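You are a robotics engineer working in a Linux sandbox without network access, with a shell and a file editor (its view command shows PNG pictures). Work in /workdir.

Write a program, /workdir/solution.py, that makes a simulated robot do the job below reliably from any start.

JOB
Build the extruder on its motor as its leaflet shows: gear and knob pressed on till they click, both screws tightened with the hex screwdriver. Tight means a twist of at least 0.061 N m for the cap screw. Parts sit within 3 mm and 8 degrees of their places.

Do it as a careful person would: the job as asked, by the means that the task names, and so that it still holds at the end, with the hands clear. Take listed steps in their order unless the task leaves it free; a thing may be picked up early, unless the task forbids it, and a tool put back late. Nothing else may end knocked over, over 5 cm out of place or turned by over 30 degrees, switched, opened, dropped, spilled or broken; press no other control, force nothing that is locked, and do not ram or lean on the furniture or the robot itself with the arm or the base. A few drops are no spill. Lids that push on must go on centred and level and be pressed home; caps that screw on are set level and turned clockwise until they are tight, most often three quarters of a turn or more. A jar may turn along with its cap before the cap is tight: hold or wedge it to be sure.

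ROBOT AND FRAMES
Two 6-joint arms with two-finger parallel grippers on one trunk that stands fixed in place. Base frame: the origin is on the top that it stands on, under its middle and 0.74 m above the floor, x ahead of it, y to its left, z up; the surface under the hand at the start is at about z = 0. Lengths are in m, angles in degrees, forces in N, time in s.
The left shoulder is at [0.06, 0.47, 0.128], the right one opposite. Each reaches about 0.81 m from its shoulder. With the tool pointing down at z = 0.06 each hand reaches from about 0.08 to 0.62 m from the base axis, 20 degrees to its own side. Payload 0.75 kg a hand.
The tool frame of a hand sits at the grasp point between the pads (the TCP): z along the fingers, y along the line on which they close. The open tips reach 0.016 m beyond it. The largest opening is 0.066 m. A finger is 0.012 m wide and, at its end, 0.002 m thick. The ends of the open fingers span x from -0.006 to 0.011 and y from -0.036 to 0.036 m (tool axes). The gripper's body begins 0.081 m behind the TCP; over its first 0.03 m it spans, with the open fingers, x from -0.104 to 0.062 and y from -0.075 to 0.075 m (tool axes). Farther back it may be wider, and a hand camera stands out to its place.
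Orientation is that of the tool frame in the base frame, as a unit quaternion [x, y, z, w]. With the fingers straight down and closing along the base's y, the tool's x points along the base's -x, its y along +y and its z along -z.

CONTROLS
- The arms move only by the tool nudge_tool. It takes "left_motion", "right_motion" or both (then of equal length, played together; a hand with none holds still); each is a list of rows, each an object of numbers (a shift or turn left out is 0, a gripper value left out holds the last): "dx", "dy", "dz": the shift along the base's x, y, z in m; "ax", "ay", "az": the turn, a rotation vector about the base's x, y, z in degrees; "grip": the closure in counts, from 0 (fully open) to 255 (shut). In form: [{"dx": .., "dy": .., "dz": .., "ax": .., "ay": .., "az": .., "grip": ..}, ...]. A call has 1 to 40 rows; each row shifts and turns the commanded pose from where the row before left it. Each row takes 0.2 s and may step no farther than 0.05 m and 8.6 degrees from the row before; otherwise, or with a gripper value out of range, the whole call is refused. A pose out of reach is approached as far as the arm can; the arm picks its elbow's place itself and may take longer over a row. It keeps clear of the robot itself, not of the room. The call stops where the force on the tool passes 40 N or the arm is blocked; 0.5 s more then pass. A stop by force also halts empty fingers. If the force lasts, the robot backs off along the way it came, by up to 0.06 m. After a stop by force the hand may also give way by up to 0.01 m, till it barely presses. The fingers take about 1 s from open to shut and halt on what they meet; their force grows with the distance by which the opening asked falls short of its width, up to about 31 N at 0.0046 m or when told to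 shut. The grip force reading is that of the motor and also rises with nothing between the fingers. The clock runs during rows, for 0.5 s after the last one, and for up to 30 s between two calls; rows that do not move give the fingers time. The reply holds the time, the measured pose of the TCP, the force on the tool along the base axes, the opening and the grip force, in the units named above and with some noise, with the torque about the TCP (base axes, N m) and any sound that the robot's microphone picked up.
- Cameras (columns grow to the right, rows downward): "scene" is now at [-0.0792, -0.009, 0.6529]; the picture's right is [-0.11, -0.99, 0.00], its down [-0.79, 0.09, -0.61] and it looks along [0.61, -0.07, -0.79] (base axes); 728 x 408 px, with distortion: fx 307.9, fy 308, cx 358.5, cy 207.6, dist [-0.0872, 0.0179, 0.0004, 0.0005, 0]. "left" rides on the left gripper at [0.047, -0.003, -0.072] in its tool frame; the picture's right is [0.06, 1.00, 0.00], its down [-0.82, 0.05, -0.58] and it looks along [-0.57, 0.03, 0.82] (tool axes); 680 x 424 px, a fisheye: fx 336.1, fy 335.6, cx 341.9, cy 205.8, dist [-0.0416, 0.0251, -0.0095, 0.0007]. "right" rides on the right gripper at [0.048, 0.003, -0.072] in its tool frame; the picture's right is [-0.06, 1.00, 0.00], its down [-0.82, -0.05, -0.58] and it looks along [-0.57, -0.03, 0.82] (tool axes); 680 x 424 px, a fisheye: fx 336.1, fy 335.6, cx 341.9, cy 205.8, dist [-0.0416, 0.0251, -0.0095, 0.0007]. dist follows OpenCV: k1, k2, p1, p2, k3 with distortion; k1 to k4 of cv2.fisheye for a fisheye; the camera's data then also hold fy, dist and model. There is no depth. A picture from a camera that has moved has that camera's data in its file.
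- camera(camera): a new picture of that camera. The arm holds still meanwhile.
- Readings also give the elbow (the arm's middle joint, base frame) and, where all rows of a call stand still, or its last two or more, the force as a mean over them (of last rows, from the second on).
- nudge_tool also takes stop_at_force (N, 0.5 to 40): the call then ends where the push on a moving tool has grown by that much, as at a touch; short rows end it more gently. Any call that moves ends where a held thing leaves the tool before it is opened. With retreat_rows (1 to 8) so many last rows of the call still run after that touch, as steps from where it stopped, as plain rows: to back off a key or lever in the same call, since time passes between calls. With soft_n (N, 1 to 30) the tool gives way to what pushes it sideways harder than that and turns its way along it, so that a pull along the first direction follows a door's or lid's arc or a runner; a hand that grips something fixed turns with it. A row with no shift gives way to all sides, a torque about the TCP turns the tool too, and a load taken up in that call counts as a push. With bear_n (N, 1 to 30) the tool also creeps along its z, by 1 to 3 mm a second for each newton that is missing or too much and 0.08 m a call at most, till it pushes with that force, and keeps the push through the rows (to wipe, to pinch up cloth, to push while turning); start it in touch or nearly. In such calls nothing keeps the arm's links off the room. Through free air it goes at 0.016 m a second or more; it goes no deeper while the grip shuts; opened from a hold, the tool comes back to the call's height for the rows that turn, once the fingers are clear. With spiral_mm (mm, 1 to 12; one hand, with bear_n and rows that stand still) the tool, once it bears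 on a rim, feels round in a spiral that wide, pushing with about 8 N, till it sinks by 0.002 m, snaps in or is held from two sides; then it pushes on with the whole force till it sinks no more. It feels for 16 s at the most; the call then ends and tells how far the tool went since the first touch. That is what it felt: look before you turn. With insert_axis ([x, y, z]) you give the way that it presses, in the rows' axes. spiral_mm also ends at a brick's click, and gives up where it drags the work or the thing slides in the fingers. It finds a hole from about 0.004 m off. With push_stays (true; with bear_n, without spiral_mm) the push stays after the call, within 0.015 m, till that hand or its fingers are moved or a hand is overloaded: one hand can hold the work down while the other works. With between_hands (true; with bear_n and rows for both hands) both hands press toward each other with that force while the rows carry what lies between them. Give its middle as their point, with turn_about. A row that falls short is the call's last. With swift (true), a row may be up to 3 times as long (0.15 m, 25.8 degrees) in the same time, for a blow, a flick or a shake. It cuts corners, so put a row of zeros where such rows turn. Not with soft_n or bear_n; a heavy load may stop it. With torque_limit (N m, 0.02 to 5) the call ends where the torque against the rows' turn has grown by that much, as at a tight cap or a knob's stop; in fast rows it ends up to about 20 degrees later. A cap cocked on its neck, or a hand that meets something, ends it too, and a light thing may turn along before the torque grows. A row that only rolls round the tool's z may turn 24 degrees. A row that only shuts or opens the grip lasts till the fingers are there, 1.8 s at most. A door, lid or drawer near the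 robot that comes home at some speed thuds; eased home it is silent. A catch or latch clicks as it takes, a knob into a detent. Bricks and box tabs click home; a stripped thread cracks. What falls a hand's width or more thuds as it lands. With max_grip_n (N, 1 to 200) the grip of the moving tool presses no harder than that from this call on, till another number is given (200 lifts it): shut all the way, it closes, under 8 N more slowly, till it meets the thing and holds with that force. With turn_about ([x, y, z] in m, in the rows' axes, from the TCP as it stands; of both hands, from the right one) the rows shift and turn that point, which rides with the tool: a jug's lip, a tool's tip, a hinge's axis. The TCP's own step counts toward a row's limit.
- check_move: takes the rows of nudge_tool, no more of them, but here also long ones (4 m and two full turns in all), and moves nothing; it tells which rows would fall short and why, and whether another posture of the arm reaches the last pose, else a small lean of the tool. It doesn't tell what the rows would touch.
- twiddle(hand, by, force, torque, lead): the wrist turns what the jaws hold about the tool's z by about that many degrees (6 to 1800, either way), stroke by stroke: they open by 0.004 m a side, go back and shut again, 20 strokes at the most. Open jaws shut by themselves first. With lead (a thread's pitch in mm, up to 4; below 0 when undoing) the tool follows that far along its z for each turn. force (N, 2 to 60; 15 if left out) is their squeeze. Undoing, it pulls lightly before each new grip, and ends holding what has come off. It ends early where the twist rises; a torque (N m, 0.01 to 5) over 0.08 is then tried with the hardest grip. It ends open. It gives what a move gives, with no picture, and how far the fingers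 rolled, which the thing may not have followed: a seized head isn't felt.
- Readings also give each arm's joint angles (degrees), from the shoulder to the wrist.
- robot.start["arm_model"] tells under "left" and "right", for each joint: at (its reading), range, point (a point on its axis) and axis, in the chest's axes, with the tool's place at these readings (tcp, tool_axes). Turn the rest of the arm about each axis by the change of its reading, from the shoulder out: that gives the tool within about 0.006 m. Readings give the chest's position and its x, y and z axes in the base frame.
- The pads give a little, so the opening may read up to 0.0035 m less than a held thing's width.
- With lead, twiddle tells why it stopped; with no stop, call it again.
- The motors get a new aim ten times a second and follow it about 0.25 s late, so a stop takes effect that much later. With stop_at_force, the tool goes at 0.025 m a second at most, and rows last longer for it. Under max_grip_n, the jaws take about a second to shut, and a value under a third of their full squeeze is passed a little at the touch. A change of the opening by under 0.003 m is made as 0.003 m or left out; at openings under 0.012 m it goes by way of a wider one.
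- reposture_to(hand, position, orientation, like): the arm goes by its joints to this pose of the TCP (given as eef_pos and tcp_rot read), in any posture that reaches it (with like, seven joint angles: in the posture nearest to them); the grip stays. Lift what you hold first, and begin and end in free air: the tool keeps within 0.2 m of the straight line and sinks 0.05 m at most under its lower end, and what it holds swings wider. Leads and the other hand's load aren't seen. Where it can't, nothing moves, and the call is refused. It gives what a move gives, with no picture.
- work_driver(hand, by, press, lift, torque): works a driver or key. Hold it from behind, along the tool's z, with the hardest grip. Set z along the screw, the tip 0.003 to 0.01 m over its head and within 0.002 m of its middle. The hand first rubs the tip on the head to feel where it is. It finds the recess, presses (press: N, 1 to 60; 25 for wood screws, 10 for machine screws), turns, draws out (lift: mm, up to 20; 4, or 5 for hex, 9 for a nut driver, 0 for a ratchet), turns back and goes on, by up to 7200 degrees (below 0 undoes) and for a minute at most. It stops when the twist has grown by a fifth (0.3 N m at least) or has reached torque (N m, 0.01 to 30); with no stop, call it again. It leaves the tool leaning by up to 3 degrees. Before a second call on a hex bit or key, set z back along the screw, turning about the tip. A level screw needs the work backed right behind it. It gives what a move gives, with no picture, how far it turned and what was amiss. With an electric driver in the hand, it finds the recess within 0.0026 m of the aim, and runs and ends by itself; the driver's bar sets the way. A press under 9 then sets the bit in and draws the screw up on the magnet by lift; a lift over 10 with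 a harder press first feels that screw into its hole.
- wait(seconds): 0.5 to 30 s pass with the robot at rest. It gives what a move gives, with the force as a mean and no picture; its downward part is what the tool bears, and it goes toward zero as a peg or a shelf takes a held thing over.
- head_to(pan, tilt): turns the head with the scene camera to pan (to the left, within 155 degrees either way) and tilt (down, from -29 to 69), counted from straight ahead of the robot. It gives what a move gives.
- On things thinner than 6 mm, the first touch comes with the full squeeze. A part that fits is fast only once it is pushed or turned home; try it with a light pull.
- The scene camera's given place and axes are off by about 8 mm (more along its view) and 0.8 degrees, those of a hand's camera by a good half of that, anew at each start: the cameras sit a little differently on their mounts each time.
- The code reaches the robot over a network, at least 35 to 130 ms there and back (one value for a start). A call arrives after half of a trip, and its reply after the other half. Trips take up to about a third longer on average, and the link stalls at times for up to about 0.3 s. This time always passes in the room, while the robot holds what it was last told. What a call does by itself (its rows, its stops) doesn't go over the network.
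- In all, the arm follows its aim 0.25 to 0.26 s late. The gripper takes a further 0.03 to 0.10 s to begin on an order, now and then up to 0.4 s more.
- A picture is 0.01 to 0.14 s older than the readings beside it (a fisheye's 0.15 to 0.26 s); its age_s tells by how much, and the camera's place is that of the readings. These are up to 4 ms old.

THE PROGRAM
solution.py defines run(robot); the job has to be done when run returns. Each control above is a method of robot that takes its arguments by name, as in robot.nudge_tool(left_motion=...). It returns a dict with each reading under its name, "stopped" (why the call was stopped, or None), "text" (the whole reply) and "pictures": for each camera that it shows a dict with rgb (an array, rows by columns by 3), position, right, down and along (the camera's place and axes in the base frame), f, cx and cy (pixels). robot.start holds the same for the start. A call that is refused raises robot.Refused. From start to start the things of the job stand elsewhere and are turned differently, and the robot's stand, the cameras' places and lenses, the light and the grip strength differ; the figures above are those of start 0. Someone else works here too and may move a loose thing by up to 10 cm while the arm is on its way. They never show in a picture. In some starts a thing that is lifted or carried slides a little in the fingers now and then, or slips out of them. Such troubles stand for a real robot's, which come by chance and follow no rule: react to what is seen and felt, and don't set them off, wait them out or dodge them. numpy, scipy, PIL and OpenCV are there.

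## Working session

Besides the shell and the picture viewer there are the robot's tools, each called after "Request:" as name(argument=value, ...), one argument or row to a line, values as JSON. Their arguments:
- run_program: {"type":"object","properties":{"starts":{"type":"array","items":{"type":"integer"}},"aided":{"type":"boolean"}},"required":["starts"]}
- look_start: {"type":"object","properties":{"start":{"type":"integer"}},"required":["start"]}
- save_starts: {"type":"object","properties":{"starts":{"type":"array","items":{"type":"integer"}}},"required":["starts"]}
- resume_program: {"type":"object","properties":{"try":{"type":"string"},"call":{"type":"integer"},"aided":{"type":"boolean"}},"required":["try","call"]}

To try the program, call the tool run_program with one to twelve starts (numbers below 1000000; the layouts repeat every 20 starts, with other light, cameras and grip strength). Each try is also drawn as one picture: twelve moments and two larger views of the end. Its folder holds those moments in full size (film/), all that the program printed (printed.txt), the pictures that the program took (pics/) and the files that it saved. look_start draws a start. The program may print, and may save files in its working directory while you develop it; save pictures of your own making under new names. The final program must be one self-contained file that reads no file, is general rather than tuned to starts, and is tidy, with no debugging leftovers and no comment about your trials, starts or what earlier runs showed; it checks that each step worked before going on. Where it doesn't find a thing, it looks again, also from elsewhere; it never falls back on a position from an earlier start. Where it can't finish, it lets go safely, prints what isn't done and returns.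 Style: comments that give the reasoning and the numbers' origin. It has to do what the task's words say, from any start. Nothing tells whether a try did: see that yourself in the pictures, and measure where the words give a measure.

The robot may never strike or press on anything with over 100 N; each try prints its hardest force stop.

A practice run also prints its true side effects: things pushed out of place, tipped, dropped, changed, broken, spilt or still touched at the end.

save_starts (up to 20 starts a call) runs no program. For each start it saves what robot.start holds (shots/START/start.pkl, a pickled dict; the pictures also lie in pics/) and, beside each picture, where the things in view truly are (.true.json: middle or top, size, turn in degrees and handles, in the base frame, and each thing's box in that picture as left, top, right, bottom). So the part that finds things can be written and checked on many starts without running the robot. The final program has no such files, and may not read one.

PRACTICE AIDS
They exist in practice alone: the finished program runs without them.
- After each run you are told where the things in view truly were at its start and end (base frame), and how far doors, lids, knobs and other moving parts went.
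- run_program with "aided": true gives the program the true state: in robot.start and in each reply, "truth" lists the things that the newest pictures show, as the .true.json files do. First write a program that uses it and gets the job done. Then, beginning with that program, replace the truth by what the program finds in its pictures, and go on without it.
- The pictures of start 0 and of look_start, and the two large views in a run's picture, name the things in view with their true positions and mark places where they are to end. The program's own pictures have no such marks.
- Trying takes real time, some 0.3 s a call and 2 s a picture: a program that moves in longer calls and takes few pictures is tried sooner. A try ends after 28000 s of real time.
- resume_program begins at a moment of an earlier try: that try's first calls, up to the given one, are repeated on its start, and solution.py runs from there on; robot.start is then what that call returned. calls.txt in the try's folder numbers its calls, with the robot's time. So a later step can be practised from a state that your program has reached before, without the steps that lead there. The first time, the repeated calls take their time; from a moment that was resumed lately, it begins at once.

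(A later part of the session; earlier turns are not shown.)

```bash
cd /workdir; ls; ls src dev; wc -l src/*.py dev/*.py; cat src/10_math.py src/15_arm.py
```

```text
dev
pics
runs
shots
solution.py
src
start0
dev:
a.png
aid.py
an1.py
b.png
ba0.py
ba1.py
base.py
bundle.py
c.png
cam.py
cleartest.py
droop.py
droop2.py
droop3.py
dyn.py
dyn2.py
exp1.py
exp2.py
exp3.py
exp4.py
exp5.py
exp6.py
fing.py
fing2.py
fing3.py
fing4.py
gn.py
hold.pkl
hold.py
hold2.py
kin0.pkl
kin0.py
kin1.py
kin2.py
kin3.py
kin4.pkl
kin4.py
kin5.py
kin6.py
kin7.pkl
kin7.py
kin8.py
lay.py
lay2.py
lg.sh
lib.py
m0.png
m12.png
m18.png
m6.png
make.sh
masks.py
mont.py
mot.py
p2.py
parts.py
pick.py
plantest.py
r1.txt
r2.txt
raw.py
raw2.py
raw3.py
raws.py
refit.py
refit2.py
show.py
tr.py
wrap.py
zoom.py

src:
10_math.py
15_arm.py
20_shape.py
30_view.py
40_parts.py
45_world.py
50_servo.py
60_cell.py
70_build.py
    80 src/10_math.py
    72 src/15_arm.py
   146 src/20_shape.py
   171 src/30_view.py
    82 src/40_parts.py
   100 src/45_world.py
   159 src/50_servo.py
   138 src/60_cell.py
   288 src/70_build.py
    19 dev/aid.py
    15 dev/an1.py
    25 dev/ba0.py
    29 dev/ba1.py
    62 dev/base.py
    33 dev/bundle.py
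    42 dev/cam.py
    20 dev/cleartest.py
    24 dev/droop.py
    21 dev/droop2.py
    20 dev/droop3.py
    18 dev/dyn.py
    13 dev/dyn2.py
    70 dev/exp1.py
    47 dev/exp2.py
    26 dev/exp3.py
    38 dev/exp4.py
    44 dev/exp5.py
    24 dev/exp6.py
    35 dev/fing.py
    20 dev/fing2.py
    16 dev/fing3.py
    18 dev/fing4.py
    12 dev/gn.py
    15 dev/hold.py
    32 dev/hold2.py
    17 dev/kin0.py
    19 dev/kin1.py
    20 dev/kin2.py
     7 dev/kin3.py
    67 dev/kin4.py
    12 dev/kin5.py
    12 dev/kin6.py
    38 dev/kin7.py
    13 dev/kin8.py
    16 dev/lay.py
    14 dev/lay2.py
    25 dev/lib.py
     9 dev/masks.py
    17 dev/mont.py
    24 dev/mot.py
    19 dev/p2.py
    34 dev/parts.py
     6 dev/pick.py
    16 dev/plantest.py
    12 dev/raw.py
    27 dev/raw2.py
    21 dev/raw3.py
     8 dev/raws.py
    38 dev/refit.py
    17 dev/refit2.py
    16 dev/show.py
    11 dev/tr.py
    34 dev/wrap.py
    12 dev/zoom.py
  2555 total
from itertools import combinations, product

import cv2
import numpy as np
from scipy.spatial import ConvexHull, cKDTree
from scipy.spatial.transform import Rotation

# Lengths are in mm and angles in degrees throughout; only the calls to the robot use metres.
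# A pose is a 4 x 4 matrix that takes points from a thing's own frame into its parent's.


def turn(vector):
    """Rotation matrix of a rotation vector in degrees."""
    return cv2.Rodrigues(np.radians(np.asarray(vector, float)))[0]


def turn_of(matrix):
    return Rotation.from_matrix(matrix[:3, :3]).as_rotvec(degrees=True)


def pose(place=(0, 0, 0), rotation=np.eye(3)):
    result = np.eye(4)
    result[:3, :3], result[:3, 3] = rotation, place
    return result


def upright(x, y, z=0.0, yaw=0.0):
    return pose((x, y, z), turn((0, 0, yaw)))


def twist(six):
    """Pose of a shift and a rotation vector."""
    return pose(six[:3], turn(six[3:]))


def twist_of(matrix):
    return np.r_[matrix[:3, 3], turn_of(matrix)]


def inverse(matrix):
    return pose(-matrix[:3, 3] @ matrix[:3, :3], matrix[:3, :3].T)


def carried(matrix):
    """Takes a small shift and turn (six numbers) from a pose's own axes into its parent's."""
    rotation = matrix[:3, :3]
    return np.block([[rotation, np.radians(np.cross(matrix[:3, 3], rotation.T).T)], [np.zeros((3, 3)), rotation]])


def between(start, end, share):
    swing = turn_of(end[:3, :3] @ start[:3, :3].T)
    return pose(start[:3, 3] + share * (end[:3, 3] - start[:3, 3]), turn(share * swing) @ start[:3, :3])


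def raised(matrix, height):
    return pose((0, 0, height)) @ matrix


def moved(matrix, points):
    return np.asarray(points, float) @ matrix[:3, :3].T + matrix[:3, 3]


def yaw_of(matrix):
    return np.degrees(np.arctan2(matrix[1, 0], matrix[0, 0]))


def tilt_of(matrix):
    return np.degrees(np.arccos(np.clip(matrix[2, 2], -1, 1)))


def wrapped(angle, period=360.0):
    return (angle + period / 2) % period - period / 2


def length(vectors):
    return np.linalg.norm(vectors, axis=-1)


def unit(vectors):
    return vectors / np.maximum(length(vectors), 1e-9)[..., None]


# ---------------------------------------------------------------------------------------------
# The arms' geometry, from robot.start["arm_model"]
# ---------------------------------------------------------------------------------------------

SHOULDERS = {'left': np.array([60.0, 470.0, 128.0]), 'right': np.array([60.0, -470.0, 128.0])}
UPPER_ARM, FOREARM, HAND = np.array([60.0, 0.0, 300.0]), 300.0, 199.7
AXES = (2, 1, 1, 2, 1, 2)      # waist, shoulder, elbow, forearm roll, wrist pitch, tool roll
STRETCH = 594.0      # of 606 with the elbow straight, where the arm can no longer be steered
LOWEST, HIGHEST = np.array([[-170, -100, 5, -85, -98, -165], [170, 67, 170, 85, 121, 165]])      # short of the stops
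DOWN = pose(rotation=np.diag([-1.0, 1.0, -1.0]))      # fingers straight down, closing along y


def links(hand, joints):
    """The frames after each of the six joints, and last the tool's."""
    frames, frame = [], pose(SHOULDERS[hand])
    steps = ((0, 0, 0), (0, 0, 0), UPPER_ARM, (0, 0, 0), (0, 0, FOREARM), (0, 0, 0))
    for step, axis, angle in zip(steps, AXES, joints):
        frame = frame @ pose(step, turn(angle * np.eye(3)[axis]))
        frames.append(frame)
    return frames + [frame @ pose((0, 0, HAND))]


def tool_at(hand, joints):
    return links(hand, joints)[-1]


def joints_for(hand, tool):
    """The joint angles that put the tool there, with the elbow up."""
    wrist = moved(tool, (0, 0, -HAND)) - SHOULDERS[hand]
    upper, kink = length(UPPER_ARM), np.arctan2(UPPER_ARM[0], UPPER_ARM[2])
    bend = np.arccos(np.clip((wrist @ wrist - upper ** 2 - FOREARM ** 2) / (2 * upper * FOREARM), -1, 1))
    lean = np.arctan2(length(wrist[:2]), wrist[2]) - np.arctan2(FOREARM * np.sin(bend), upper + FOREARM * np.cos(bend))
    waist, shoulder, elbow = np.degrees([np.arctan2(wrist[1], wrist[0]), lean - kink, bend + kink])
    rest = (turn((0, 0, waist)) @ turn((0, shoulder + elbow, 0))).T @ tool[:3, :3]
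    roll, pitch, spin = np.degrees([np.arctan2(rest[1, 2], rest[0, 2]), np.arccos(np.clip(rest[2, 2], -1, 1)),
                                    np.arctan2(rest[2, 1], -rest[2, 0])])
    if abs(roll) > 90:
        roll, pitch, spin = wrapped(roll + 180), -pitch, wrapped(spin + 180)
    return np.array([waist, shoulder, elbow, roll, pitch, spin])


def stretch(hand, tool):
    """How far the wrist is from the shoulder."""
    return length(moved(tool, (0, 0, -HAND)) - SHOULDERS[hand])


def drawn_in(hand, tool, limit):
    """The pose, leant about its origin towards the shoulder as far as it takes to keep that stretch."""
    back, home = -tool[:3, 2], SHOULDERS[hand] - tool[:3, 3]
    allowed = np.arccos(np.clip((HAND ** 2 + home @ home - limit ** 2) / (2 * HAND * length(home)), -1, 1))
    excess = max(0.0, np.degrees(np.arccos(back @ unit(home)) - allowed))
    return pose(tool[:3, 3], turn(excess * unit(np.cross(back, home))) @ tool[:3, :3])


def strain(hand, tool):
    """How awkward a pose is for the arm: about 1 when it is plainly so, infinite out of reach."""
    joints = joints_for(hand, tool)
    if stretch(hand, tool) > STRETCH or np.any(joints < LOWEST) or np.any(joints > HIGHEST):
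        return np.inf
    return (max(0.0, stretch(hand, tool) - 550) / 40) ** 2 + (joints[5] / 170) ** 4 + (joints[3] / 60) ** 2


def droop(hand, joints):
    """How far past its command each joint comes to rest under the weight of the links beyond it."""
    frames, torques = links(hand, joints), np.zeros(6)
    for link, centre, kilos in ((1, (20, 0, 200), 0.8), (2, (0, 0, 100), 0.32), (3, (0, 0, 250), 0.41), (5, (-10, 0, 85), 1.0)):
        for joint, frame in enumerate(frames[:link + 1]):
            lever = (moved(frames[link], centre) - frame[:3, 3]) / 1000
            torques[joint] += np.cross(lever, (0, 0, -9.81 * kilos)) @ frame[:3, AXES[joint]]
    return torques * (0, 0.13, 0.12, 0.47, 0, 0)      # degrees for each N m, from commands against readings
```

```bash
cd /workdir; cat src/20_shape.py src/30_view.py
```

```text
# ---------------------------------------------------------------------------------------------
# Shapes: what the things look like, as edges to find and as solids that hide them
# ---------------------------------------------------------------------------------------------

class Solid:
    """A convex solid given by its corners. Its edges are looked for unless it is plain."""

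    def __init__(self, corners, plain=False):
        self.corners, self.plain = np.array(corners, float), plain
        planes = ConvexHull(self.corners).equations
        planes = planes[np.unique(np.round(planes, 3) + 0.0, axis=0, return_index=True)[1]]
        self.normals, self.offsets = planes[:, :3], planes[:, 3]

    def heights(self, points):
        return points @ self.normals.T + self.offsets

    def distance(self, points):
        """How far outside the points lie (too little near a corner); below zero inside."""
        return self.heights(points).max(-1)

    def hides(self, points, way, margin):
        rate = way @ self.normals.T
        at = (margin - self.heights(points)) / np.where(np.abs(rate) < 1e-9, 1e-9, rate)
        leaves = rate > -1e-9
        return np.where(leaves, 0, at).max(1, initial=0) < np.where(leaves, at, 1).min(1, initial=1)

    def edges(self, spacing):
        on = np.abs(self.heights(self.corners)) < 0.01
        return [line(*self.corners[on[:, i] & on[:, j]], spacing, self.normals[i], self.normals[j])
                for i, j in combinations(range(len(self.normals)), 2) if np.sum(on[:, i] & on[:, j]) == 2]

    def sides(self, eye, spacing):
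        return []


class Post:
    """A cylinder along z."""

    def __init__(self, x, y, radius, low, high, plain=False):
        self.middle, self.radius, self.low, self.high, self.plain = np.array([x, y], float), radius, low, high, plain
        self.corners = np.r_[polygon(8, radius, low), polygon(8, radius, high)] + (x, y, 0)

    def distance(self, points):
        return np.maximum(length(points[..., :2] - self.middle) - self.radius,
                          np.maximum(self.low - points[..., 2], points[..., 2] - self.high))

    def hides(self, points, way, margin):
        off, square = points[:, :2] - self.middle, np.sum(way[:, :2] ** 2, 1) + 1e-9
        nearest = -np.sum(off * way[:, :2], 1) / square
        half = np.sqrt(np.maximum(nearest ** 2 - (np.sum(off ** 2, 1) - (self.radius + margin) ** 2) / square, 0))
        ends = (np.array([[self.low - margin], [self.high + margin]]) - points[:, 2]) / (way[:, 2] + 1e-9)
        return (np.maximum(np.maximum(ends.min(0), nearest - half), 0)
                < np.minimum(np.minimum(ends.max(0), nearest + half), 1))

    def edges(self, spacing):
        return [circle(*self.middle, self.radius, z, spacing, face) for z, face in ((self.low, -1), (self.high, 1))]

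    def sides(self, eye, spacing):
        """The two lines along which the eye grazes the cylinder."""
        off = eye[:2] - self.middle
        if length(off) < 1.5 * self.radius:
            return []
        angles = np.arctan2(off[1], off[0]) + np.array([1, -1]) * np.arccos(self.radius / length(off))
        feet = self.middle + self.radius * np.c_[np.cos(angles), np.sin(angles)]
        return [line((*foot, self.low), (*foot, self.high), spacing) for foot in feet]


class Roller(Post):
    """A cylinder along x: a post with its x and z swapped."""

    def __init__(self, radius, low, high):
        super().__init__(0, 0, radius, low, high)
        self.corners = self.corners[:, ::-1]

    def distance(self, points):
        return super().distance(points[..., ::-1])

    def hides(self, points, way, margin):
        return super().hides(points[:, ::-1], way[:, ::-1], margin)

    def edges(self, spacing):
        return [[column[:, ::-1] for column in edge] for edge in super().edges(spacing)]

    def sides(self, eye, spacing):
        return [[column[:, ::-1] for column in edge] for edge in super().sides(eye[::-1], spacing)]


def box(x0, x1, y0, y1, z0, z1, yaw=0.0, plain=False):
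    return Solid(moved(upright(0, 0, 0, yaw), list(product((x0, x1), (y0, y1), (z0, z1)))), plain)


def polygon(count, radius, z):
    angles = np.arange(count) * 2 * np.pi / count
    return np.c_[radius * np.cos(angles), radius * np.sin(angles), np.full(count, float(z))]


def line(start, end, spacing, one=np.zeros(3), other=np.zeros(3)):
    """Points along an edge, with its direction and the normals of the two faces that meet in it."""
    start, end = np.array(start, float), np.array(end, float)
    count = max(1, int(length(end - start) / spacing))
    points = start + (np.arange(count)[:, None] + 0.5) / count * (end - start)
    return (points, *(np.tile(v, (count, 1)) for v in (unit(end - start), one, other)))


def circle(x, y, radius, z, spacing, face=0):
    out = polygon(max(16, int(2 * np.pi * radius / spacing)), 1.0, 0.0)
    return ([x, y, z] + radius * out, np.cross([0, 0, 1], out), out * abs(face), np.tile([0.0, 0.0, face], (len(out), 1)))


class Shape:
    """A rigid thing made of solids, with rings (x, y, radius, z) and lines marked on it."""

    def __init__(self, solids=(), rings=(), lines=(), spacing=1.2):
        self.solids, self.spacing = list(solids), spacing
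        parts = []
        for points, along, one, other in (e for s in self.solids if not s.plain for e in s.edges(spacing)):
            # Where two solids are flush or run into each other there is no edge to see.
            real = np.all([self.distance(points + 0.15 * unit(side)) > 0
                           for side in (one + other, one - 0.9 * other * np.sum(one * other, 1)[:, None] - 0.5 * other,
                                        other - 0.9 * one * np.sum(one * other, 1)[:, None] - 0.5 * one)], axis=0)
            parts.append((points[real], along[real], one[real], other[real]))
        parts += [circle(*ring, spacing) for ring in rings] + [line(a, b, spacing) for a, b in lines]
        self.points, self.along, self.one, self.other = (np.concatenate(c) for c in zip(np.zeros((4, 0, 3)), *parts))
        self.corners = np.concatenate([self.points[::20]] + [solid.corners for solid in self.solids])
        self.middle = (self.corners.min(0) + self.corners.max(0)) / 2
        self.radius, self.thickness = length(self.corners - self.middle).max(), np.ptp(self.corners, axis=0).min()

    def distance(self, points):
        return np.min([solid.distance(points) for solid in self.solids], axis=0)

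    def hides(self, points, eye, margin=-0.05):
        """Which of the points have one of the solids between them and the eye."""
        hidden = np.zeros(len(points), bool)
        for solid in self.solids:
            hidden |= solid.hides(points, eye - points, margin)
        return hidden

    def edges(self, eye):
        """Edge points, their directions, whether each is seen from the eye, and whether it is a fold
        between two faces in view, which has less contrast than an outline."""
        sides = [side for s in self.solids if not s.plain for side in s.sides(eye, self.spacing)]
        points, along, one, other = (np.concatenate(c) for c in zip((self.points, self.along, self.one, self.other), *sides))
        one, other = np.sum((eye - points) * one, 1), np.sum((eye - points) * other, 1)
        return points, along, (np.maximum(one, other) >= 0) & ~self.hides(points, eye), (one > 0) & (other > 0)


# ---------------------------------------------------------------------------------------------
# Pictures: projecting shapes into them and fitting a shape's pose to the edges seen
# ---------------------------------------------------------------------------------------------

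class View:
    """One picture with its lens. Poses handed to it are in the camera's frame."""

    def __init__(self, picture):
        self.rgb = np.ascontiguousarray(picture['rgb'])
        self.size = np.array(self.rgb.shape[1::-1])
        self.focal = np.array([picture['f'], picture['fy']], float)
        self.centre = np.array([picture['cx'], picture['cy']], float)
        self.dist = np.array(picture['dist'], float)
        self.fisheye = picture['model'] == 'fisheye'
        u, _, v = np.linalg.svd(np.array([picture['right'], picture['down'], picture['along']], float).T)
        self.told = pose(1000 * np.array(picture['position'], float), u @ v)
        self.smooth = cv2.GaussianBlur(self.rgb.astype(np.float32), (0, 0), 0.7)
        self.free = np.ones(self.rgb.shape[:2], np.uint8)
        if self.fisheye:
            # The lens's picture ends in a black circle about 1.03 focal lengths from its middle.
            self.free[:] = 0
            cv2.circle(self.free, tuple(int(c) for c in self.centre), int(self.focal[0]), 1, -1)
        self.free[:3] = self.free[-3:] = self.free[:, :3] = self.free[:, -3:] = 0
        self._maps = None

    def project(self, points):
        k = self.dist
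        if self.fisheye:
            off = length(points[..., :2])
            angle = np.arctan2(off, points[..., 2])
            s = angle ** 2
            scale = angle * (1 + s * (k[0] + s * (k[1] + s * (k[2] + s * k[3])))) / np.maximum(off, 1e-9)
            flat = points[..., :2] * scale[..., None]
        else:
            flat = points[..., :2] / np.maximum(points[..., 2:], 1.0)
            x, y, s = flat[..., 0], flat[..., 1], np.sum(flat ** 2, -1)
            flat = (flat * (1 + s * (k[0] + s * (k[1] + s * k[4])))[..., None]
                    + np.stack([2 * k[2] * x * y + k[3] * (s + 2 * x * x), k[2] * (s + 2 * y * y) + 2 * k[3] * x * y], -1))
        return flat * self.focal + self.centre

    def rays(self, pixels):
        flat = ((np.reshape(pixels, (-1, 1, 2)) - self.centre) / self.focal).astype(float)
        undo = cv2.fisheye.undistortPoints if self.fisheye else cv2.undistortPoints
        return unit(np.c_[undo(flat, np.eye(3), self.dist)[:, 0], np.ones(len(flat))])

    def shows(self, pixels):
        """Which pixels lie in the picture and clear of the fingers."""
        at = np.clip(np.round(pixels), 0, self.size - 1).astype(int)
        return self.free[at[..., 1], at[..., 0]] > 0

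    def colours(self, pixels):
        pixels = np.float32(pixels)
        return cv2.remap(self.smooth, pixels[..., 0], pixels[..., 1], cv2.INTER_CUBIC, borderMode=cv2.BORDER_REPLICATE)

    def outline(self, shape, at, others=()):
        """The shape's edge points in view: in its own frame, as pixels, with the edges' normals, and
        with the room along the normal, either way, till halfway to the next parallel edge."""
        points, along, seen, fold = shape.edges(inverse(at)[:3, 3])
        for other, other_at in others:
            into = inverse(other_at)
            seen[seen] = ~other.hides(moved(into @ at, points[seen]), into[:3, 3], 0.7)
        pixels = self.project(moved(at, points))
        step = self.project(moved(at, points + 0.1 * along)) - pixels
        # An edge that points almost at the camera has no direction in the picture.
        seen &= self.shows(pixels) & (length(step) * length(moved(at, points)) > 0.025 * self.focal[0])
        points, pixels, fold = points[seen], pixels[seen], fold[seen]
        normals = unit(step[seen]) @ [[0, 1], [-1, 0]]
        near = cKDTree(pixels).query_pairs(8, output_type='ndarray')
        i, j = np.r_[near, near[:, ::-1]].T
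        across = np.sum((pixels[j] - pixels[i]) * normals[i], 1)
        beside = ((np.abs(np.sum(normals[i] * normals[j], 1)) > 0.95) & (length(points[i] - points[j]) > 0.9)
                  & (length(pixels[j] - pixels[i]) ** 2 - across ** 2 < 6) & (np.abs(across) > 0.4))
        room = np.tile([-99.0, 99.0], (len(points), 1))
        np.maximum.at(room[:, 0], i[beside & (across < 0)], across[beside & (across < 0)] / 2)
        np.minimum.at(room[:, 1], i[beside & (across > 0)], across[beside & (across > 0)] / 2)
        # A fold within two pixels of a parallel edge runs into it.
        keep = ~fold | (np.abs(room).min(1) > 1.0)
        return points[keep], pixels[keep], normals[keep], room[keep]

    def nearest_edges(self, pixels, normals, spread):
        """How far along each normal the likeliest edge lies, and a weight for how clear it is."""
        offsets = np.arange(-np.ceil(2.5 * spread) - 1.5, np.ceil(2.5 * spread) + 1.6, 0.5)
        line = pixels[:, None] + offsets[:, None] * normals[:, None]
        sideways = normals[:, None] @ [[0, 1], [-1, 0]]
        colours = (self.colours(line - sideways) + self.colours(line) + self.colours(line + sideways)) / 3
        slope = length(colours[:, 2:] - colours[:, :-2])
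        # Steps count in relation to the brightness, so that dark things on dark count too.
        contrast = (slope / (length(colours[:, 1:-1]) + 70))[:, 1:-1]
        left, middle, right = slope[:, :-2], slope[:, 1:-1], slope[:, 2:]
        peak = (middle >= left) & (middle > right) & self.shows(line[:, 2:-2])
        places = offsets[2:-2] + 0.25 * (right - left) / np.maximum(2 * middle - left - right, 1e-6)
        clear = peak * contrast ** 2 / (contrast ** 2 + 0.045 ** 2)
        best = np.arange(len(pixels)), np.argmax(clear * np.exp(-0.5 * (places / spread) ** 2), axis=1)
        return np.where(clear[best] > 0, places[best], 0.0), clear[best]

    def fit(self, shape, start, expected, prior, others=(), spreads=(4, 3, 2, 1.5, 1, 1)):
        """Moves the pose from the start till the shape's edges lie on the picture's. The prior is the
        inverse covariance (shift and turn, in the shape's axes) of the expected pose."""
        at = start
        for spread in spreads:
            points, pixels, normals, room = self.outline(shape, at, others)
            if len(points) < 8:
                return Fit(at)
            found, clear = self.nearest_edges(pixels, normals, spread)
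            own = (found > room[:, 0]) & (found < room[:, 1]) | (spread > 2)
            shifting = np.stack([np.sum((self.project(moved(at, points + 0.01 * axis)) - pixels) * normals, 1)
                                 for axis in np.eye(3)], 1) / 0.01
            slopes = np.c_[shifting, np.radians(np.cross(points, shifting))]
            away, step = twist_of(inverse(expected) @ at), np.zeros(6)
            for _ in range(3):
                # Neighbouring points err together, so each counts as good to a pixel only.
                weight = own * clear / (1 + ((found - slopes @ step) / (0.6 * spread)) ** 2) ** 2
                information = slopes.T @ (slopes * weight[:, None])
                pull = slopes.T @ (weight * found)
                step = np.linalg.solve(information + prior, pull - prior @ away)
            at = at @ twist(step)
        support = clear * np.exp(-0.5 * ((found - slopes @ step) / 0.8) ** 2)
        return Fit(at, float(support.mean()), len(points), information, pull - information @ step)

    def direction_maps(self):
        """For eight directions, how clear an edge across that direction lies at each pixel."""
        if self._maps is None:
            across, down = (cv2.Sobel(self.smooth, cv2.CV_32F, i, 1 - i, scale=0.125) for i in (1, 0))
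            xx, xy, yy = (np.einsum('ijk,ijk->ij', a, b) for a, b in ((across, across), (across, down), (down, down)))
            energy = xx + yy + 1e-6
            contrast = energy / (np.sqrt(np.einsum('ijk,ijk->ij', self.smooth, self.smooth)) + 70) ** 2
            clear = contrast / (contrast + 0.045 ** 2) * self.free
            self._maps = []
            for angle in np.arange(8) * np.pi / 8:
                c, s = float(np.cos(angle)), float(np.sin(angle))
                share = (c * c * xx + 2 * c * s * xy + s * s * yy) / energy
                self._maps.append(cv2.GaussianBlur(np.float32(clear * share ** 4), (0, 0), 1.0))
        return self._maps

    def shifts(self, shape, at, reach, others=(), count=2):
        """Slides the shape's outline over the picture, up to reach pixels, and gives the best poses."""
        _, pixels, normals, _ = self.outline(shape, at, others)
        if len(pixels) < 8:
            return []
        maps, total = self.direction_maps(), np.zeros((2 * reach + 1,) * 2, np.float32)
        kinds = np.round(np.arctan2(normals[:, 1], normals[:, 0]) * 8 / np.pi).astype(int) % 8
        every = max(1, len(pixels) // 150)
        for (u, v), kind in zip(np.round(pixels[::every]).astype(int), kinds[::every]):
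            patch = maps[kind][max(v - reach, 0):v + reach + 1, max(u - reach, 0):u + reach + 1]
            top, left = max(reach - v, 0), max(reach - u, 0)
            total[top:top + patch.shape[0], left:left + patch.shape[1]] += patch
        middle, results = pixels.mean(0), []
        for _ in range(count):
            _, score, _, (u, v) = cv2.minMaxLoc(total)
            cv2.circle(total, (u, v), 5, 0, -1)
            before, after = self.rays([middle, middle + (u - reach, v - reach)])
            swing = pose(rotation=turn(np.degrees(np.cross(before, after))))
            results.append((score / len(pixels[::every]), pose((swing @ at)[:3, 3], at[:3, :3])))
        return results

    def find(self, shape, starts, prior, reach, others=(), tries=4):
        """The best fit that any of the starting poses leads to."""
        leads = [(score, at, start) for start in starts for score, at in self.shifts(shape, start, reach, others)]
        leads.sort(key=lambda lead: -lead[0])
        fits = [self.fit(shape, at, start, prior, others) for _, at, start in leads[:tries]]
        return max(fits, key=lambda fit: fit.score, default=Fit(starts[0]))


class Fit:
    """A fitted pose, the share of its edge points that the picture bears out, their number, and
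    what the picture alone says: an inverse covariance and its pull on the pose."""

    def __init__(self, at, score=0.0, count=0, information=np.zeros((6, 6)), pull=np.zeros(6)):
        self.at, self.score, self.count, self.information, self.pull = at, score, count, information, pull
```

```bash
cd /workdir; cat src/40_parts.py src/45_world.py src/50_servo.py
```

```text
# ---------------------------------------------------------------------------------------------
# The kit and the hand, as measured in close pictures. Each part's frame is turned like the
# motor's when the part is in its place, with its origin in its underside.
# ---------------------------------------------------------------------------------------------

HOLE = 23.52                      # the motor's pin and tapped holes lie this far from its shaft in x and y
PLATE = 60.2                      # heights over the table: the motor's top,
FLOOR = PLATE + 5.6               # the floor of the body on it,
WALL = PLATE + 21.7               # the top of the body's wall,
LID = WALL + 4.2                  # the top of the cover,
SHAFT, PIN = 98.0, 88.3           # the ends of the shaft and the pin

MOTOR = Shape([box(-42.0, 42.0, -54.95, 54.95, 0, 4.1), box(-34.5, 34.5, -34.5, 34.5, 3, 29, plain=True),
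               box(-27.7, 27.7, -27.7, 27.7, 28, 53.4, plain=True), box(-28.68, 28.68, -28.68, 28.68, 53.4, PLATE),
               Post(0, 0, 3.8, PLATE, SHAFT), Post(HOLE, -HOLE, 2.77, PLATE, PIN)],
              rings=[(-HOLE, side * HOLE, 2.16, PLATE) for side in (1, -1)]
              + [(i * 30.16, j * 45.26, 3.87, 5.7) for i, j in product((1, -1), repeat=2)])
BODY = Shape([box(-29.4, 29.4, -29.4, 29.4, 0, 5.6), box(-29.4, -17.13, -29.4, 29.4, 5.6, 21.7),
              box(-17.13, -7.42, 13.73, 28.52, 5.6, 17.35), box(-3.9, 13.0, 14.3, 15.7, 5.6, 8.7, plain=True),
              box(-3.9, 13.0, 28.0, 29.4, 5.6, 8.7, plain=True)],
             rings=[(-HOLE, HOLE, 2.9, 21.7), (-HOLE, -HOLE, 2.9, 21.7), (HOLE, -HOLE, 3.56, 5.6), (0, 0, 4.69, 5.6)])
BUSH = Shape([Post(0, 0, 5.45, 0.3, 15.45)], spacing=0.7)      # its rounded rim makes it look shorter than its 16.1
LEVER = Shape([box(-5.97, 5.97, 6.0, 65.9, 0, 12.6), box(-29.25, -6.0, -6.6, 5.45, 0, 5.7, -6.4),
               Post(0, 0, 8.98, 0, 12.6), Post(-23.5, 2.6, 3.6, 5.7, 12.9)], rings=[(0, 0, 6.65, 12.7)], spacing=1.0)
SPRING = Shape([Roller(5.35, -11.1, 11.1)], spacing=0.7)
GEAR = Shape([Post(0, 0, 8.6, 0.5, 14)], rings=[(0, 0, 4.58, 14)], spacing=0.7)
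BEARING = Shape([Post(0, 0, 11.16, 0.3, 6.8)], rings=[(0, 0, 9.2, 7.1), (0, 0, 5.87, 7.1)], spacing=0.9)
COVER = Shape([box(-29.4, 29.4, -29.4, 29.4, 0, 4.2, plain=True), box(13.92, 20.0, -5.67, 23.81, 4.2, 13.9)],
              rings=[(-HOLE, HOLE, 2.94, 4.2), (-HOLE, -HOLE, 2.94, 4.2), (HOLE, -HOLE, 3.42, 4.2), (0, 0, 4.79, 4.2)],
              lines=[moved(upright(0, 0, 4.2, yaw), [(29.4, -29.4, 0), (29.4, 29.4, 0)]) for yaw in (0, 90, 180, 270)])
SCREW = Shape([Post(0, 0, 2.2, 0.3, 30.6), Post(0, 0, 3.93, 30.6, 35)], spacing=0.6)
KNOB = Shape([Post(0, 0, 13.8, 0, 14)], spacing=0.9)
DRIVER = Shape([Solid(np.r_[polygon(6, 6.8, 61.6), polygon(6, 13.7, 71.5), polygon(6, 13.7, 136.5), polygon(6, 9.85, 144.4)]),
                Post(0, 0, 1.9, 0, 61.6)], spacing=1.5)
HOLDER = Shape([box(-19.8, 19.8, -21.7, 99.5, 0, 2.9), box(-9.07, 9.07, 31.9, 91.5, 2.9, 18.9),
                box(-11.75, 11.75, -11.75, 11.75, 2.9, 43.1)], rings=[(0, 21.9, 3.9, 4.1), (0, 0, 2.73, 43.1)], spacing=1.5)
SOCKETS = (79.7, 45.8)            # where the screws stand along the holder, from the driver's hole
# An A3 sheet that leans back, with the middle of its foot as origin and its back towards +x.
LEAFLET = Shape([Solid([(x, y, z) for x, z in ((0, 0), (134, 265), (193, 0)) for y in (-210, 210)], plain=True)],
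                lines=[((0, -210, 0), (0, 210, 0)), ((134, -210, 265), (134, 210, 265)),
                       ((0, -210, 0), (134, -210, 265)), ((0, 210, 0), (134, 210, 265))], spacing=6)

# The hand is described from the middle of the fingertips' ends, which lies here in the tool's frame.
TIPS = pose((3.8, 0, 14.5))
# A finger's inner face has a far edge, an end, and beside that a near outer edge; y counts outwards.
FAR, FAR_END, NEAR_END, OUTER_END, OUTER = np.array([(-24.5, 5.37, -53.8), (-4.89, -0.16, -0.2), (4.88, -0.02, 0.19),
                                                     (4.88, 1.48, 0.19), (11.82, 16.24, -33.8)])


def surface(corners, counts):
    """A grid over the faces of a six-sided solid, whose corners come in the order of itertools.product."""
    shares = np.array([s for s in product(*(np.linspace(0, 1, n) for n in counts)) if 0 in s or 1 in s])
    return np.prod(np.where(np.array(list(product((0, 1), repeat=3))), shares[:, None], 1 - shares[:, None]), 2) @ corners


def taper(end, root, counts):
    """The surface between two level rectangles, each given as x0, x1, y0, y1, z."""
    return surface(np.array([(x, y, part[4]) for part in (end, root) for x in part[:2] for y in part[2:4]]), counts)


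FINGER_POINTS = np.r_[taper((-5.5, 5.5, 0, 1.8, 0), (-22.7, 14.3, 5, 22, -49), (17, 8, 4)),
                      taper((-22.7, 14.3, 5, 22, -49), (-30, 22, 6, 25, -95), (6, 6, 3))]
PALM_POINTS = np.r_[taper((-36, 28, -75, 75, -95), (-36, 28, -75, 75, -145), (4, 6, 12)),
                    taper((-108, 58, -28, 28, -95), (-108, 58, -28, 28, -145), (4, 13, 5)),
                    taper((28, 58, -20, 20, -79), (28, 58, -20, 20, -95), (2, 4, 4)),
                    taper((-40, 32, -36, 36, -145), (-40, 32, -36, 36, -250), (6, 4, 4))]


def both_sides(points, width):
    """Points of one finger, put on both at this opening."""
    out = np.asarray(points, float) + (0, width / 2, 0)
    return np.array([out, out * (1, -1, 1)])


def hand_points(width):
    return np.concatenate([*both_sides(FINGER_POINTS, width), PALM_POINTS])


def finger_edges(width):
    return Shape(lines=both_sides([(FAR, FAR_END), (FAR_END, NEAR_END), (OUTER_END, OUTER)], width).reshape(-1, 2, 3))


# ---------------------------------------------------------------------------------------------
# What is known of where things are: a tree of frames under one Kalman filter. Every picture of
# a thing corrects the thing, the camera's mount and the arm's joint readings together.
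# ---------------------------------------------------------------------------------------------

class Frame:
    """An uncertain pose in a parent frame, or on the table if the parent is None."""

    def __init__(self, world, parent, local, spreads):
        self.world, self.slot = world, slice(len(world.cov), len(world.cov) + len(spreads))
        world.cov = np.pad(world.cov, (0, len(spreads)))
        world.frames.append(self)
        self.put(parent, local, spreads)

    def put(self, parent, local, spreads):
        """Forgets what was known, and starts from this pose with these standard deviations."""
        self.parent, self.local = parent, local
        self.fade(0.0, spreads)

    def fade(self, kept, spreads):
        self.world.cov[self.slot] *= kept
        self.world.cov[:, self.slot] *= kept
        self.loosen(np.sqrt(1 - kept ** 2) * np.array(spreads))

    def loosen(self, spreads):
        self.world.cov[self.slot, self.slot] += np.diag(np.square(spreads))

    @property
    def at(self):
        return self.parent.at @ self.local if self.parent else self.local

    def slopes(self, into):
        """How the frame moves, in the given axes, with each of the filter's unknowns."""
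        slopes = self.parent.slopes(into) if self.parent else np.zeros((6, len(self.world.cov)))
        slopes[:, self.slot] = carried(into @ self.at)
        return slopes

    def correct(self, change):
        self.local = self.local @ twist(change)


class Chain(Frame):
    """An arm up to its tool. Its unknowns are how far each joint truly stands from its reading,
    and how much more the shoulder gives when the arm reaches out."""

    def __init__(self, world, hand):
        super().__init__(world, None, np.zeros(7), (1.0, 0.7, 0.7, 2.0, 2.0, 2.5, 0.2))
        self.hand, self.joints = hand, np.zeros(6)

    def errors(self, joints):
        return self.local[:6] + np.eye(6)[1] * self.local[6] * np.sin(np.radians(joints[1]))

    @property
    def at(self):
        return tool_at(self.hand, self.joints + self.errors(self.joints))

    def slopes(self, into):
        frames = links(self.hand, self.joints + self.errors(self.joints))
        columns = [carried(into @ frame)[:, 3 + axis] for frame, axis in zip(frames, AXES)]
        slopes = np.zeros((6, len(self.world.cov)))
        slopes[:, self.slot] = np.transpose(columns + [columns[1] * np.sin(np.radians(self.joints[1]))])
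        return slopes

    def correct(self, change):
        self.local = self.local + change


class World:
    def __init__(self):
        self.frames, self.cov = [], np.zeros((0, 0))

    @staticmethod
    def slopes(frame, other):
        into = inverse(frame.at)
        return frame.slopes(into) - other.slopes(into)

    def doubt(self, frame, other):
        """The covariance of a frame's pose as seen from another, in its own axes."""
        slopes = self.slopes(frame, other)
        return slopes @ self.cov @ slopes.T

    def learn(self, frame, camera, fit, depth=0.003):
        """Takes in a fit. However many edge points it has, shape and lens are only so exact:
        0.1 mm and 0.15 degrees, and that share of the distance."""
        floor = np.diag(np.square([0.1] * 3 + [0.15] * 3))
        floor[:3, :3] += np.outer(*[depth * inverse(fit.at)[:3, 3]] * 2)
        soften = np.linalg.inv(np.eye(6) + fit.information @ floor)
        information, pull, done = soften @ fit.information, soften @ fit.pull, np.zeros(len(self.cov))
        for _ in range(3):
            slopes = self.slopes(frame, camera)
            off = twist_of(inverse(camera.at @ fit.at) @ frame.at) - slopes @ done
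            gain = self.cov @ slopes.T @ np.linalg.inv(np.eye(6) + information @ slopes @ self.cov @ slopes.T)
            change = gain @ (pull - information @ off) - done
            for each in self.frames:
                each.correct(change[each.slot])
            done += change
        self.cov -= gain @ information @ slopes @ self.cov
        self.cov = (self.cov + self.cov.T) / 2


# ---------------------------------------------------------------------------------------------
# Moving an arm
# ---------------------------------------------------------------------------------------------

WOBBLE = (0.35, 0.35, 0.35, 0.12, 0.12, 0.12)      # what the joint errors leave unexplained, anew in each posture
SLACK = np.array([0.11, 0.65, 0.5, 0.2, 0.23, 0.22])      # by friction a joint stays this far behind its command
RUN_UP = np.array([0.35, 1.0, 0.5, 0.45, 0.5, 0.6])      # enough to break each joint loose
OPEN = 66.0


class Arm:
    """One arm. Goals are true poses of a frame that rides on the hand; the joints are commanded
    past their goals by what friction holds them back, which is learnt as they move."""

    def __init__(self, robot, world, hand):
        self.robot, self.hand, self.load = robot, hand, None
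        self.chain = Chain(world, hand)
        self.tool = Frame(world, self.chain, np.eye(4), WOBBLE)
        self.read(robot.start)
        mount = inverse(self.chain.at) @ View(robot.start['pictures'][hand]).told
        self.camera = Frame(world, self.tool, mount, (4, 4, 5, 0.4, 0.4, 0.4))
        self.tips = Frame(world, self.tool, TIPS, (1.2, 0.6, 1.2, 0.4, 0.4, 0.4))
        self.grip = Frame(world, self.tips, np.eye(4), np.zeros(6))
        self.command = joints_for(hand, raised(self.chain.at, 6.5))      # at rest the tool hangs this far below it
        self.lead, self.way, self.moves = np.zeros(6), np.zeros(6), 2

    def read(self, reply):
        told = {key[len(self.hand) + 1:]: value for key, value in reply.items() if key.startswith(self.hand + '_')}
        self.joints = joints_for(self.hand, pose(1000 * np.array(told['eef_pos']), Rotation.from_quat(told['tcp_rot']).as_matrix()))
        self.width, self.force = 1000 * told['width'], np.array(told.get('mean force', told['wrist_force']))
        kept = np.exp(-max(0.0, np.abs(self.joints - self.chain.joints).max() - 0.2) / 6)
        self.tool.local = twist(kept * twist_of(self.tool.local))
        self.tool.fade(kept, WOBBLE)
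        self.chain.joints = self.joints
        return reply

    def send(self, commands, **options):
        """Runs through these joint commands, a row each where the limits of a row allow."""
        poses, rows = [tool_at(self.hand, self.command)], []
        for start, end in zip([self.command] + commands, commands):
            step = twist_of(inverse(poses[-1]) @ tool_at(self.hand, end))
            count = int(max(length(step[:3]) / 42, length(step[3:]) / 7.5)) + 1
            poses += [tool_at(self.hand, start + (end - start) * (i + 1) / count) for i in range(count)]
        for a, b in zip(poses, poses[1:]):
            values = np.r_[(b - a)[:3, 3] / 1000, turn_of(b[:3, :3] @ a[:3, :3].T)]
            rows.append(dict(zip(('dx', 'dy', 'dz', 'ax', 'ay', 'az'), values.tolist())))
        self.command = commands[-1]
        for first in range(0, len(rows), 40):
            reply = self.read(self.robot.nudge_tool(**{self.hand + '_motion': rows[first:first + 40]}, **options))
            if reply['stopped']:
                # A stop leaves the command on the rows' line, as far along as the tool got.
                line = [between(a, b, s) for a, b in zip(poses, poses[1:]) for s in np.linspace(0, 1, 9)]
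                here = tool_at(self.hand, self.joints)[:3, 3]
                self.command = joints_for(self.hand, min(line, key=lambda at: length(at[:3, 3] - here)))
                break
        return reply

    def aim(self, joints, way):
        """The command that brings the joints to these readings, moving that way."""
        return joints - droop(self.hand, joints) + self.lead + way * SLACK

    def follow(self, goals, **options):
        commands = []
        for last, goal in zip([self.joints] + goals, goals):
            self.way = np.where(np.abs(goal - last) > 0.02, np.sign(goal - last), self.way)
            commands.append(self.aim(goal, self.way))
        return self.send(commands, **options)

    def joints_at(self, frame, goal):
        """The joint readings that put the frame there; a goal too far out is met with a lean."""
        joints = joints_for(self.hand, drawn_in(self.hand, goal @ inverse(frame.at) @ self.chain.at, STRETCH + 4))
        return joints - self.chain.errors(joints)

    def line(self, frame, start, goal, step):
        """Joint readings along a straight line, slower at its ends."""
        gap = twist_of(inverse(start) @ goal)
        return [self.joints_at(frame, between(start, goal, s)) for s in eased(max(length(gap[:3]) / step, length(gap[3:]) / 5))]

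    def move(self, frame, goal, step=10.0, **options):
        return self.follow(self.line(frame, frame.at, goal, step), **options)

    def rise(self, height, step=10.0):
        return self.move(self.tips, raised(self.tips.at, height), step)

    def stroke(self, frame, goal, height):
        """Backs off by that height and comes down on the goal, every joint with a run-up from a
        fixed side, so that friction takes much the same toll each time. Gives what the joints miss."""
        end, above = (self.joints_at(frame, raised(goal, z)) for z in (0, height))
        way = np.where(end - above > -0.1, 1.0, -1.0)
        back = above - way * np.maximum(RUN_UP - np.abs(end - above), 0)
        clear = self.joints_at(frame, raised(frame.at, max(0.0, goal[2, 3] + 0.6 * height - frame.at[2, 3])))
        commands = [self.aim(clear, np.sign(clear - self.joints) * (np.abs(clear - self.joints) > 0.1))]
        commands += [self.aim(back, -way)] * 2
        commands += [self.aim(above + (end - above) * s, way) for s in np.linspace(0.1, 1, int(height / 3.5) + 2)]
        self.way = way
        self.send(commands)
        return end - self.joints

    def settle(self, frame, goal, within, height=8.0):
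        """Strokes till the frame rests that near the goal sideways. Each stroke lands some 0.5 mm
        astray by chance, so the misses are averaged and the demand is eased little by little."""
        for count in range(12):
            miss = self.stroke(frame, goal, height)
            off = (frame.at - goal)[:3, 3]
            if length(off[:2]) < within + 0.04 * count and abs(off[2]) < 1.2:
                break
            self.lead = self.lead + miss * max(0.35, 0.9 if length(off) > 1.6 else 0.6 / (1 + count))
        note('  settled', count + 1, off)

    def sink(self, frame, depth):
        """Carries the last stroke on downwards. Gives how much the push from below grew."""
        before, start = self.force[2], self.joints_at(frame, frame.at)
        rows = int(depth / 3) + 2
        self.send([self.command + self.joints_at(frame, raised(frame.at, -depth * (i + 1) / rows)) - start for i in range(rows)])
        return self.force[2] - before

    def recall(self):
        """After a free move, corrects the idea of the robot's command, which no reading tells."""
        self.command = self.command + (self.aim(self.joints, self.way) - self.command) / self.moves
        self.moves = min(self.moves + 1, 5)

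    def back_off(self, height):
        """Goes straight up after a call that left the command in an unknown place."""
        start, rows = self.joints, int(height / 6) + 1
        self.read(self.robot.nudge_tool(**{self.hand + '_motion': [{'dz': height / rows / 1000}] * rows}))
        self.way, self.moves = np.sign(self.joints - start) * (np.abs(self.joints - start) > 0.3), 1
        self.recall()

    def open_to(self, width):
        counts = int(np.clip(round(255 * (1 - width / OPEN)), 0, 255))
        return self.read(self.robot.nudge_tool(**{self.hand + '_motion': [{'grip': counts}]}))

    def picture(self):
        """A picture from the hand at rest, with the fingers masked out."""
        self.read(self.robot.wait(seconds=0.5))      # a picture is a quarter of a second old
        view = View(self.robot.camera(camera=self.hand)['pictures'][self.hand])
        view.camera = self.camera
        return view

    def mask_fingers(self, view):
        outline = [FAR_END + 1.5 * (FAR - FAR_END), FAR_END, NEAR_END, OUTER_END, OUTER_END + 1.35 * (OUTER - OUTER_END)]
        path = np.concatenate([np.linspace(a, b, 8) for a, b in zip(outline, outline[1:])])
        hidden = np.zeros_like(view.free)
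        for side, points in zip((1, -1), both_sides(path, self.width)):
            pixels = view.project(moved(inverse(self.camera.at) @ self.tips.at, points))
            beyond = [(view.centre[0] + side * 999, pixels[-1, 1]), (view.centre[0] + side * 999, 999), (pixels[0, 0], 999)]
            cv2.fillPoly(hidden, [np.round(np.r_[pixels, beyond]).astype(np.int32)], 1)
        view.free[cv2.dilate(hidden, np.ones((7, 7), np.uint8)) > 0] = 0


def eased(rows):
    """Shares of a way of about so many rows, with a gentle start and end."""
    if rows < 1:
        return [1.0]
    count = int(rows) + 2
    speeds = np.minimum(np.minimum(np.arange(count) + 1, count - np.arange(count)), 2.5)
    return np.cumsum(speeds) / speeds.sum()
```

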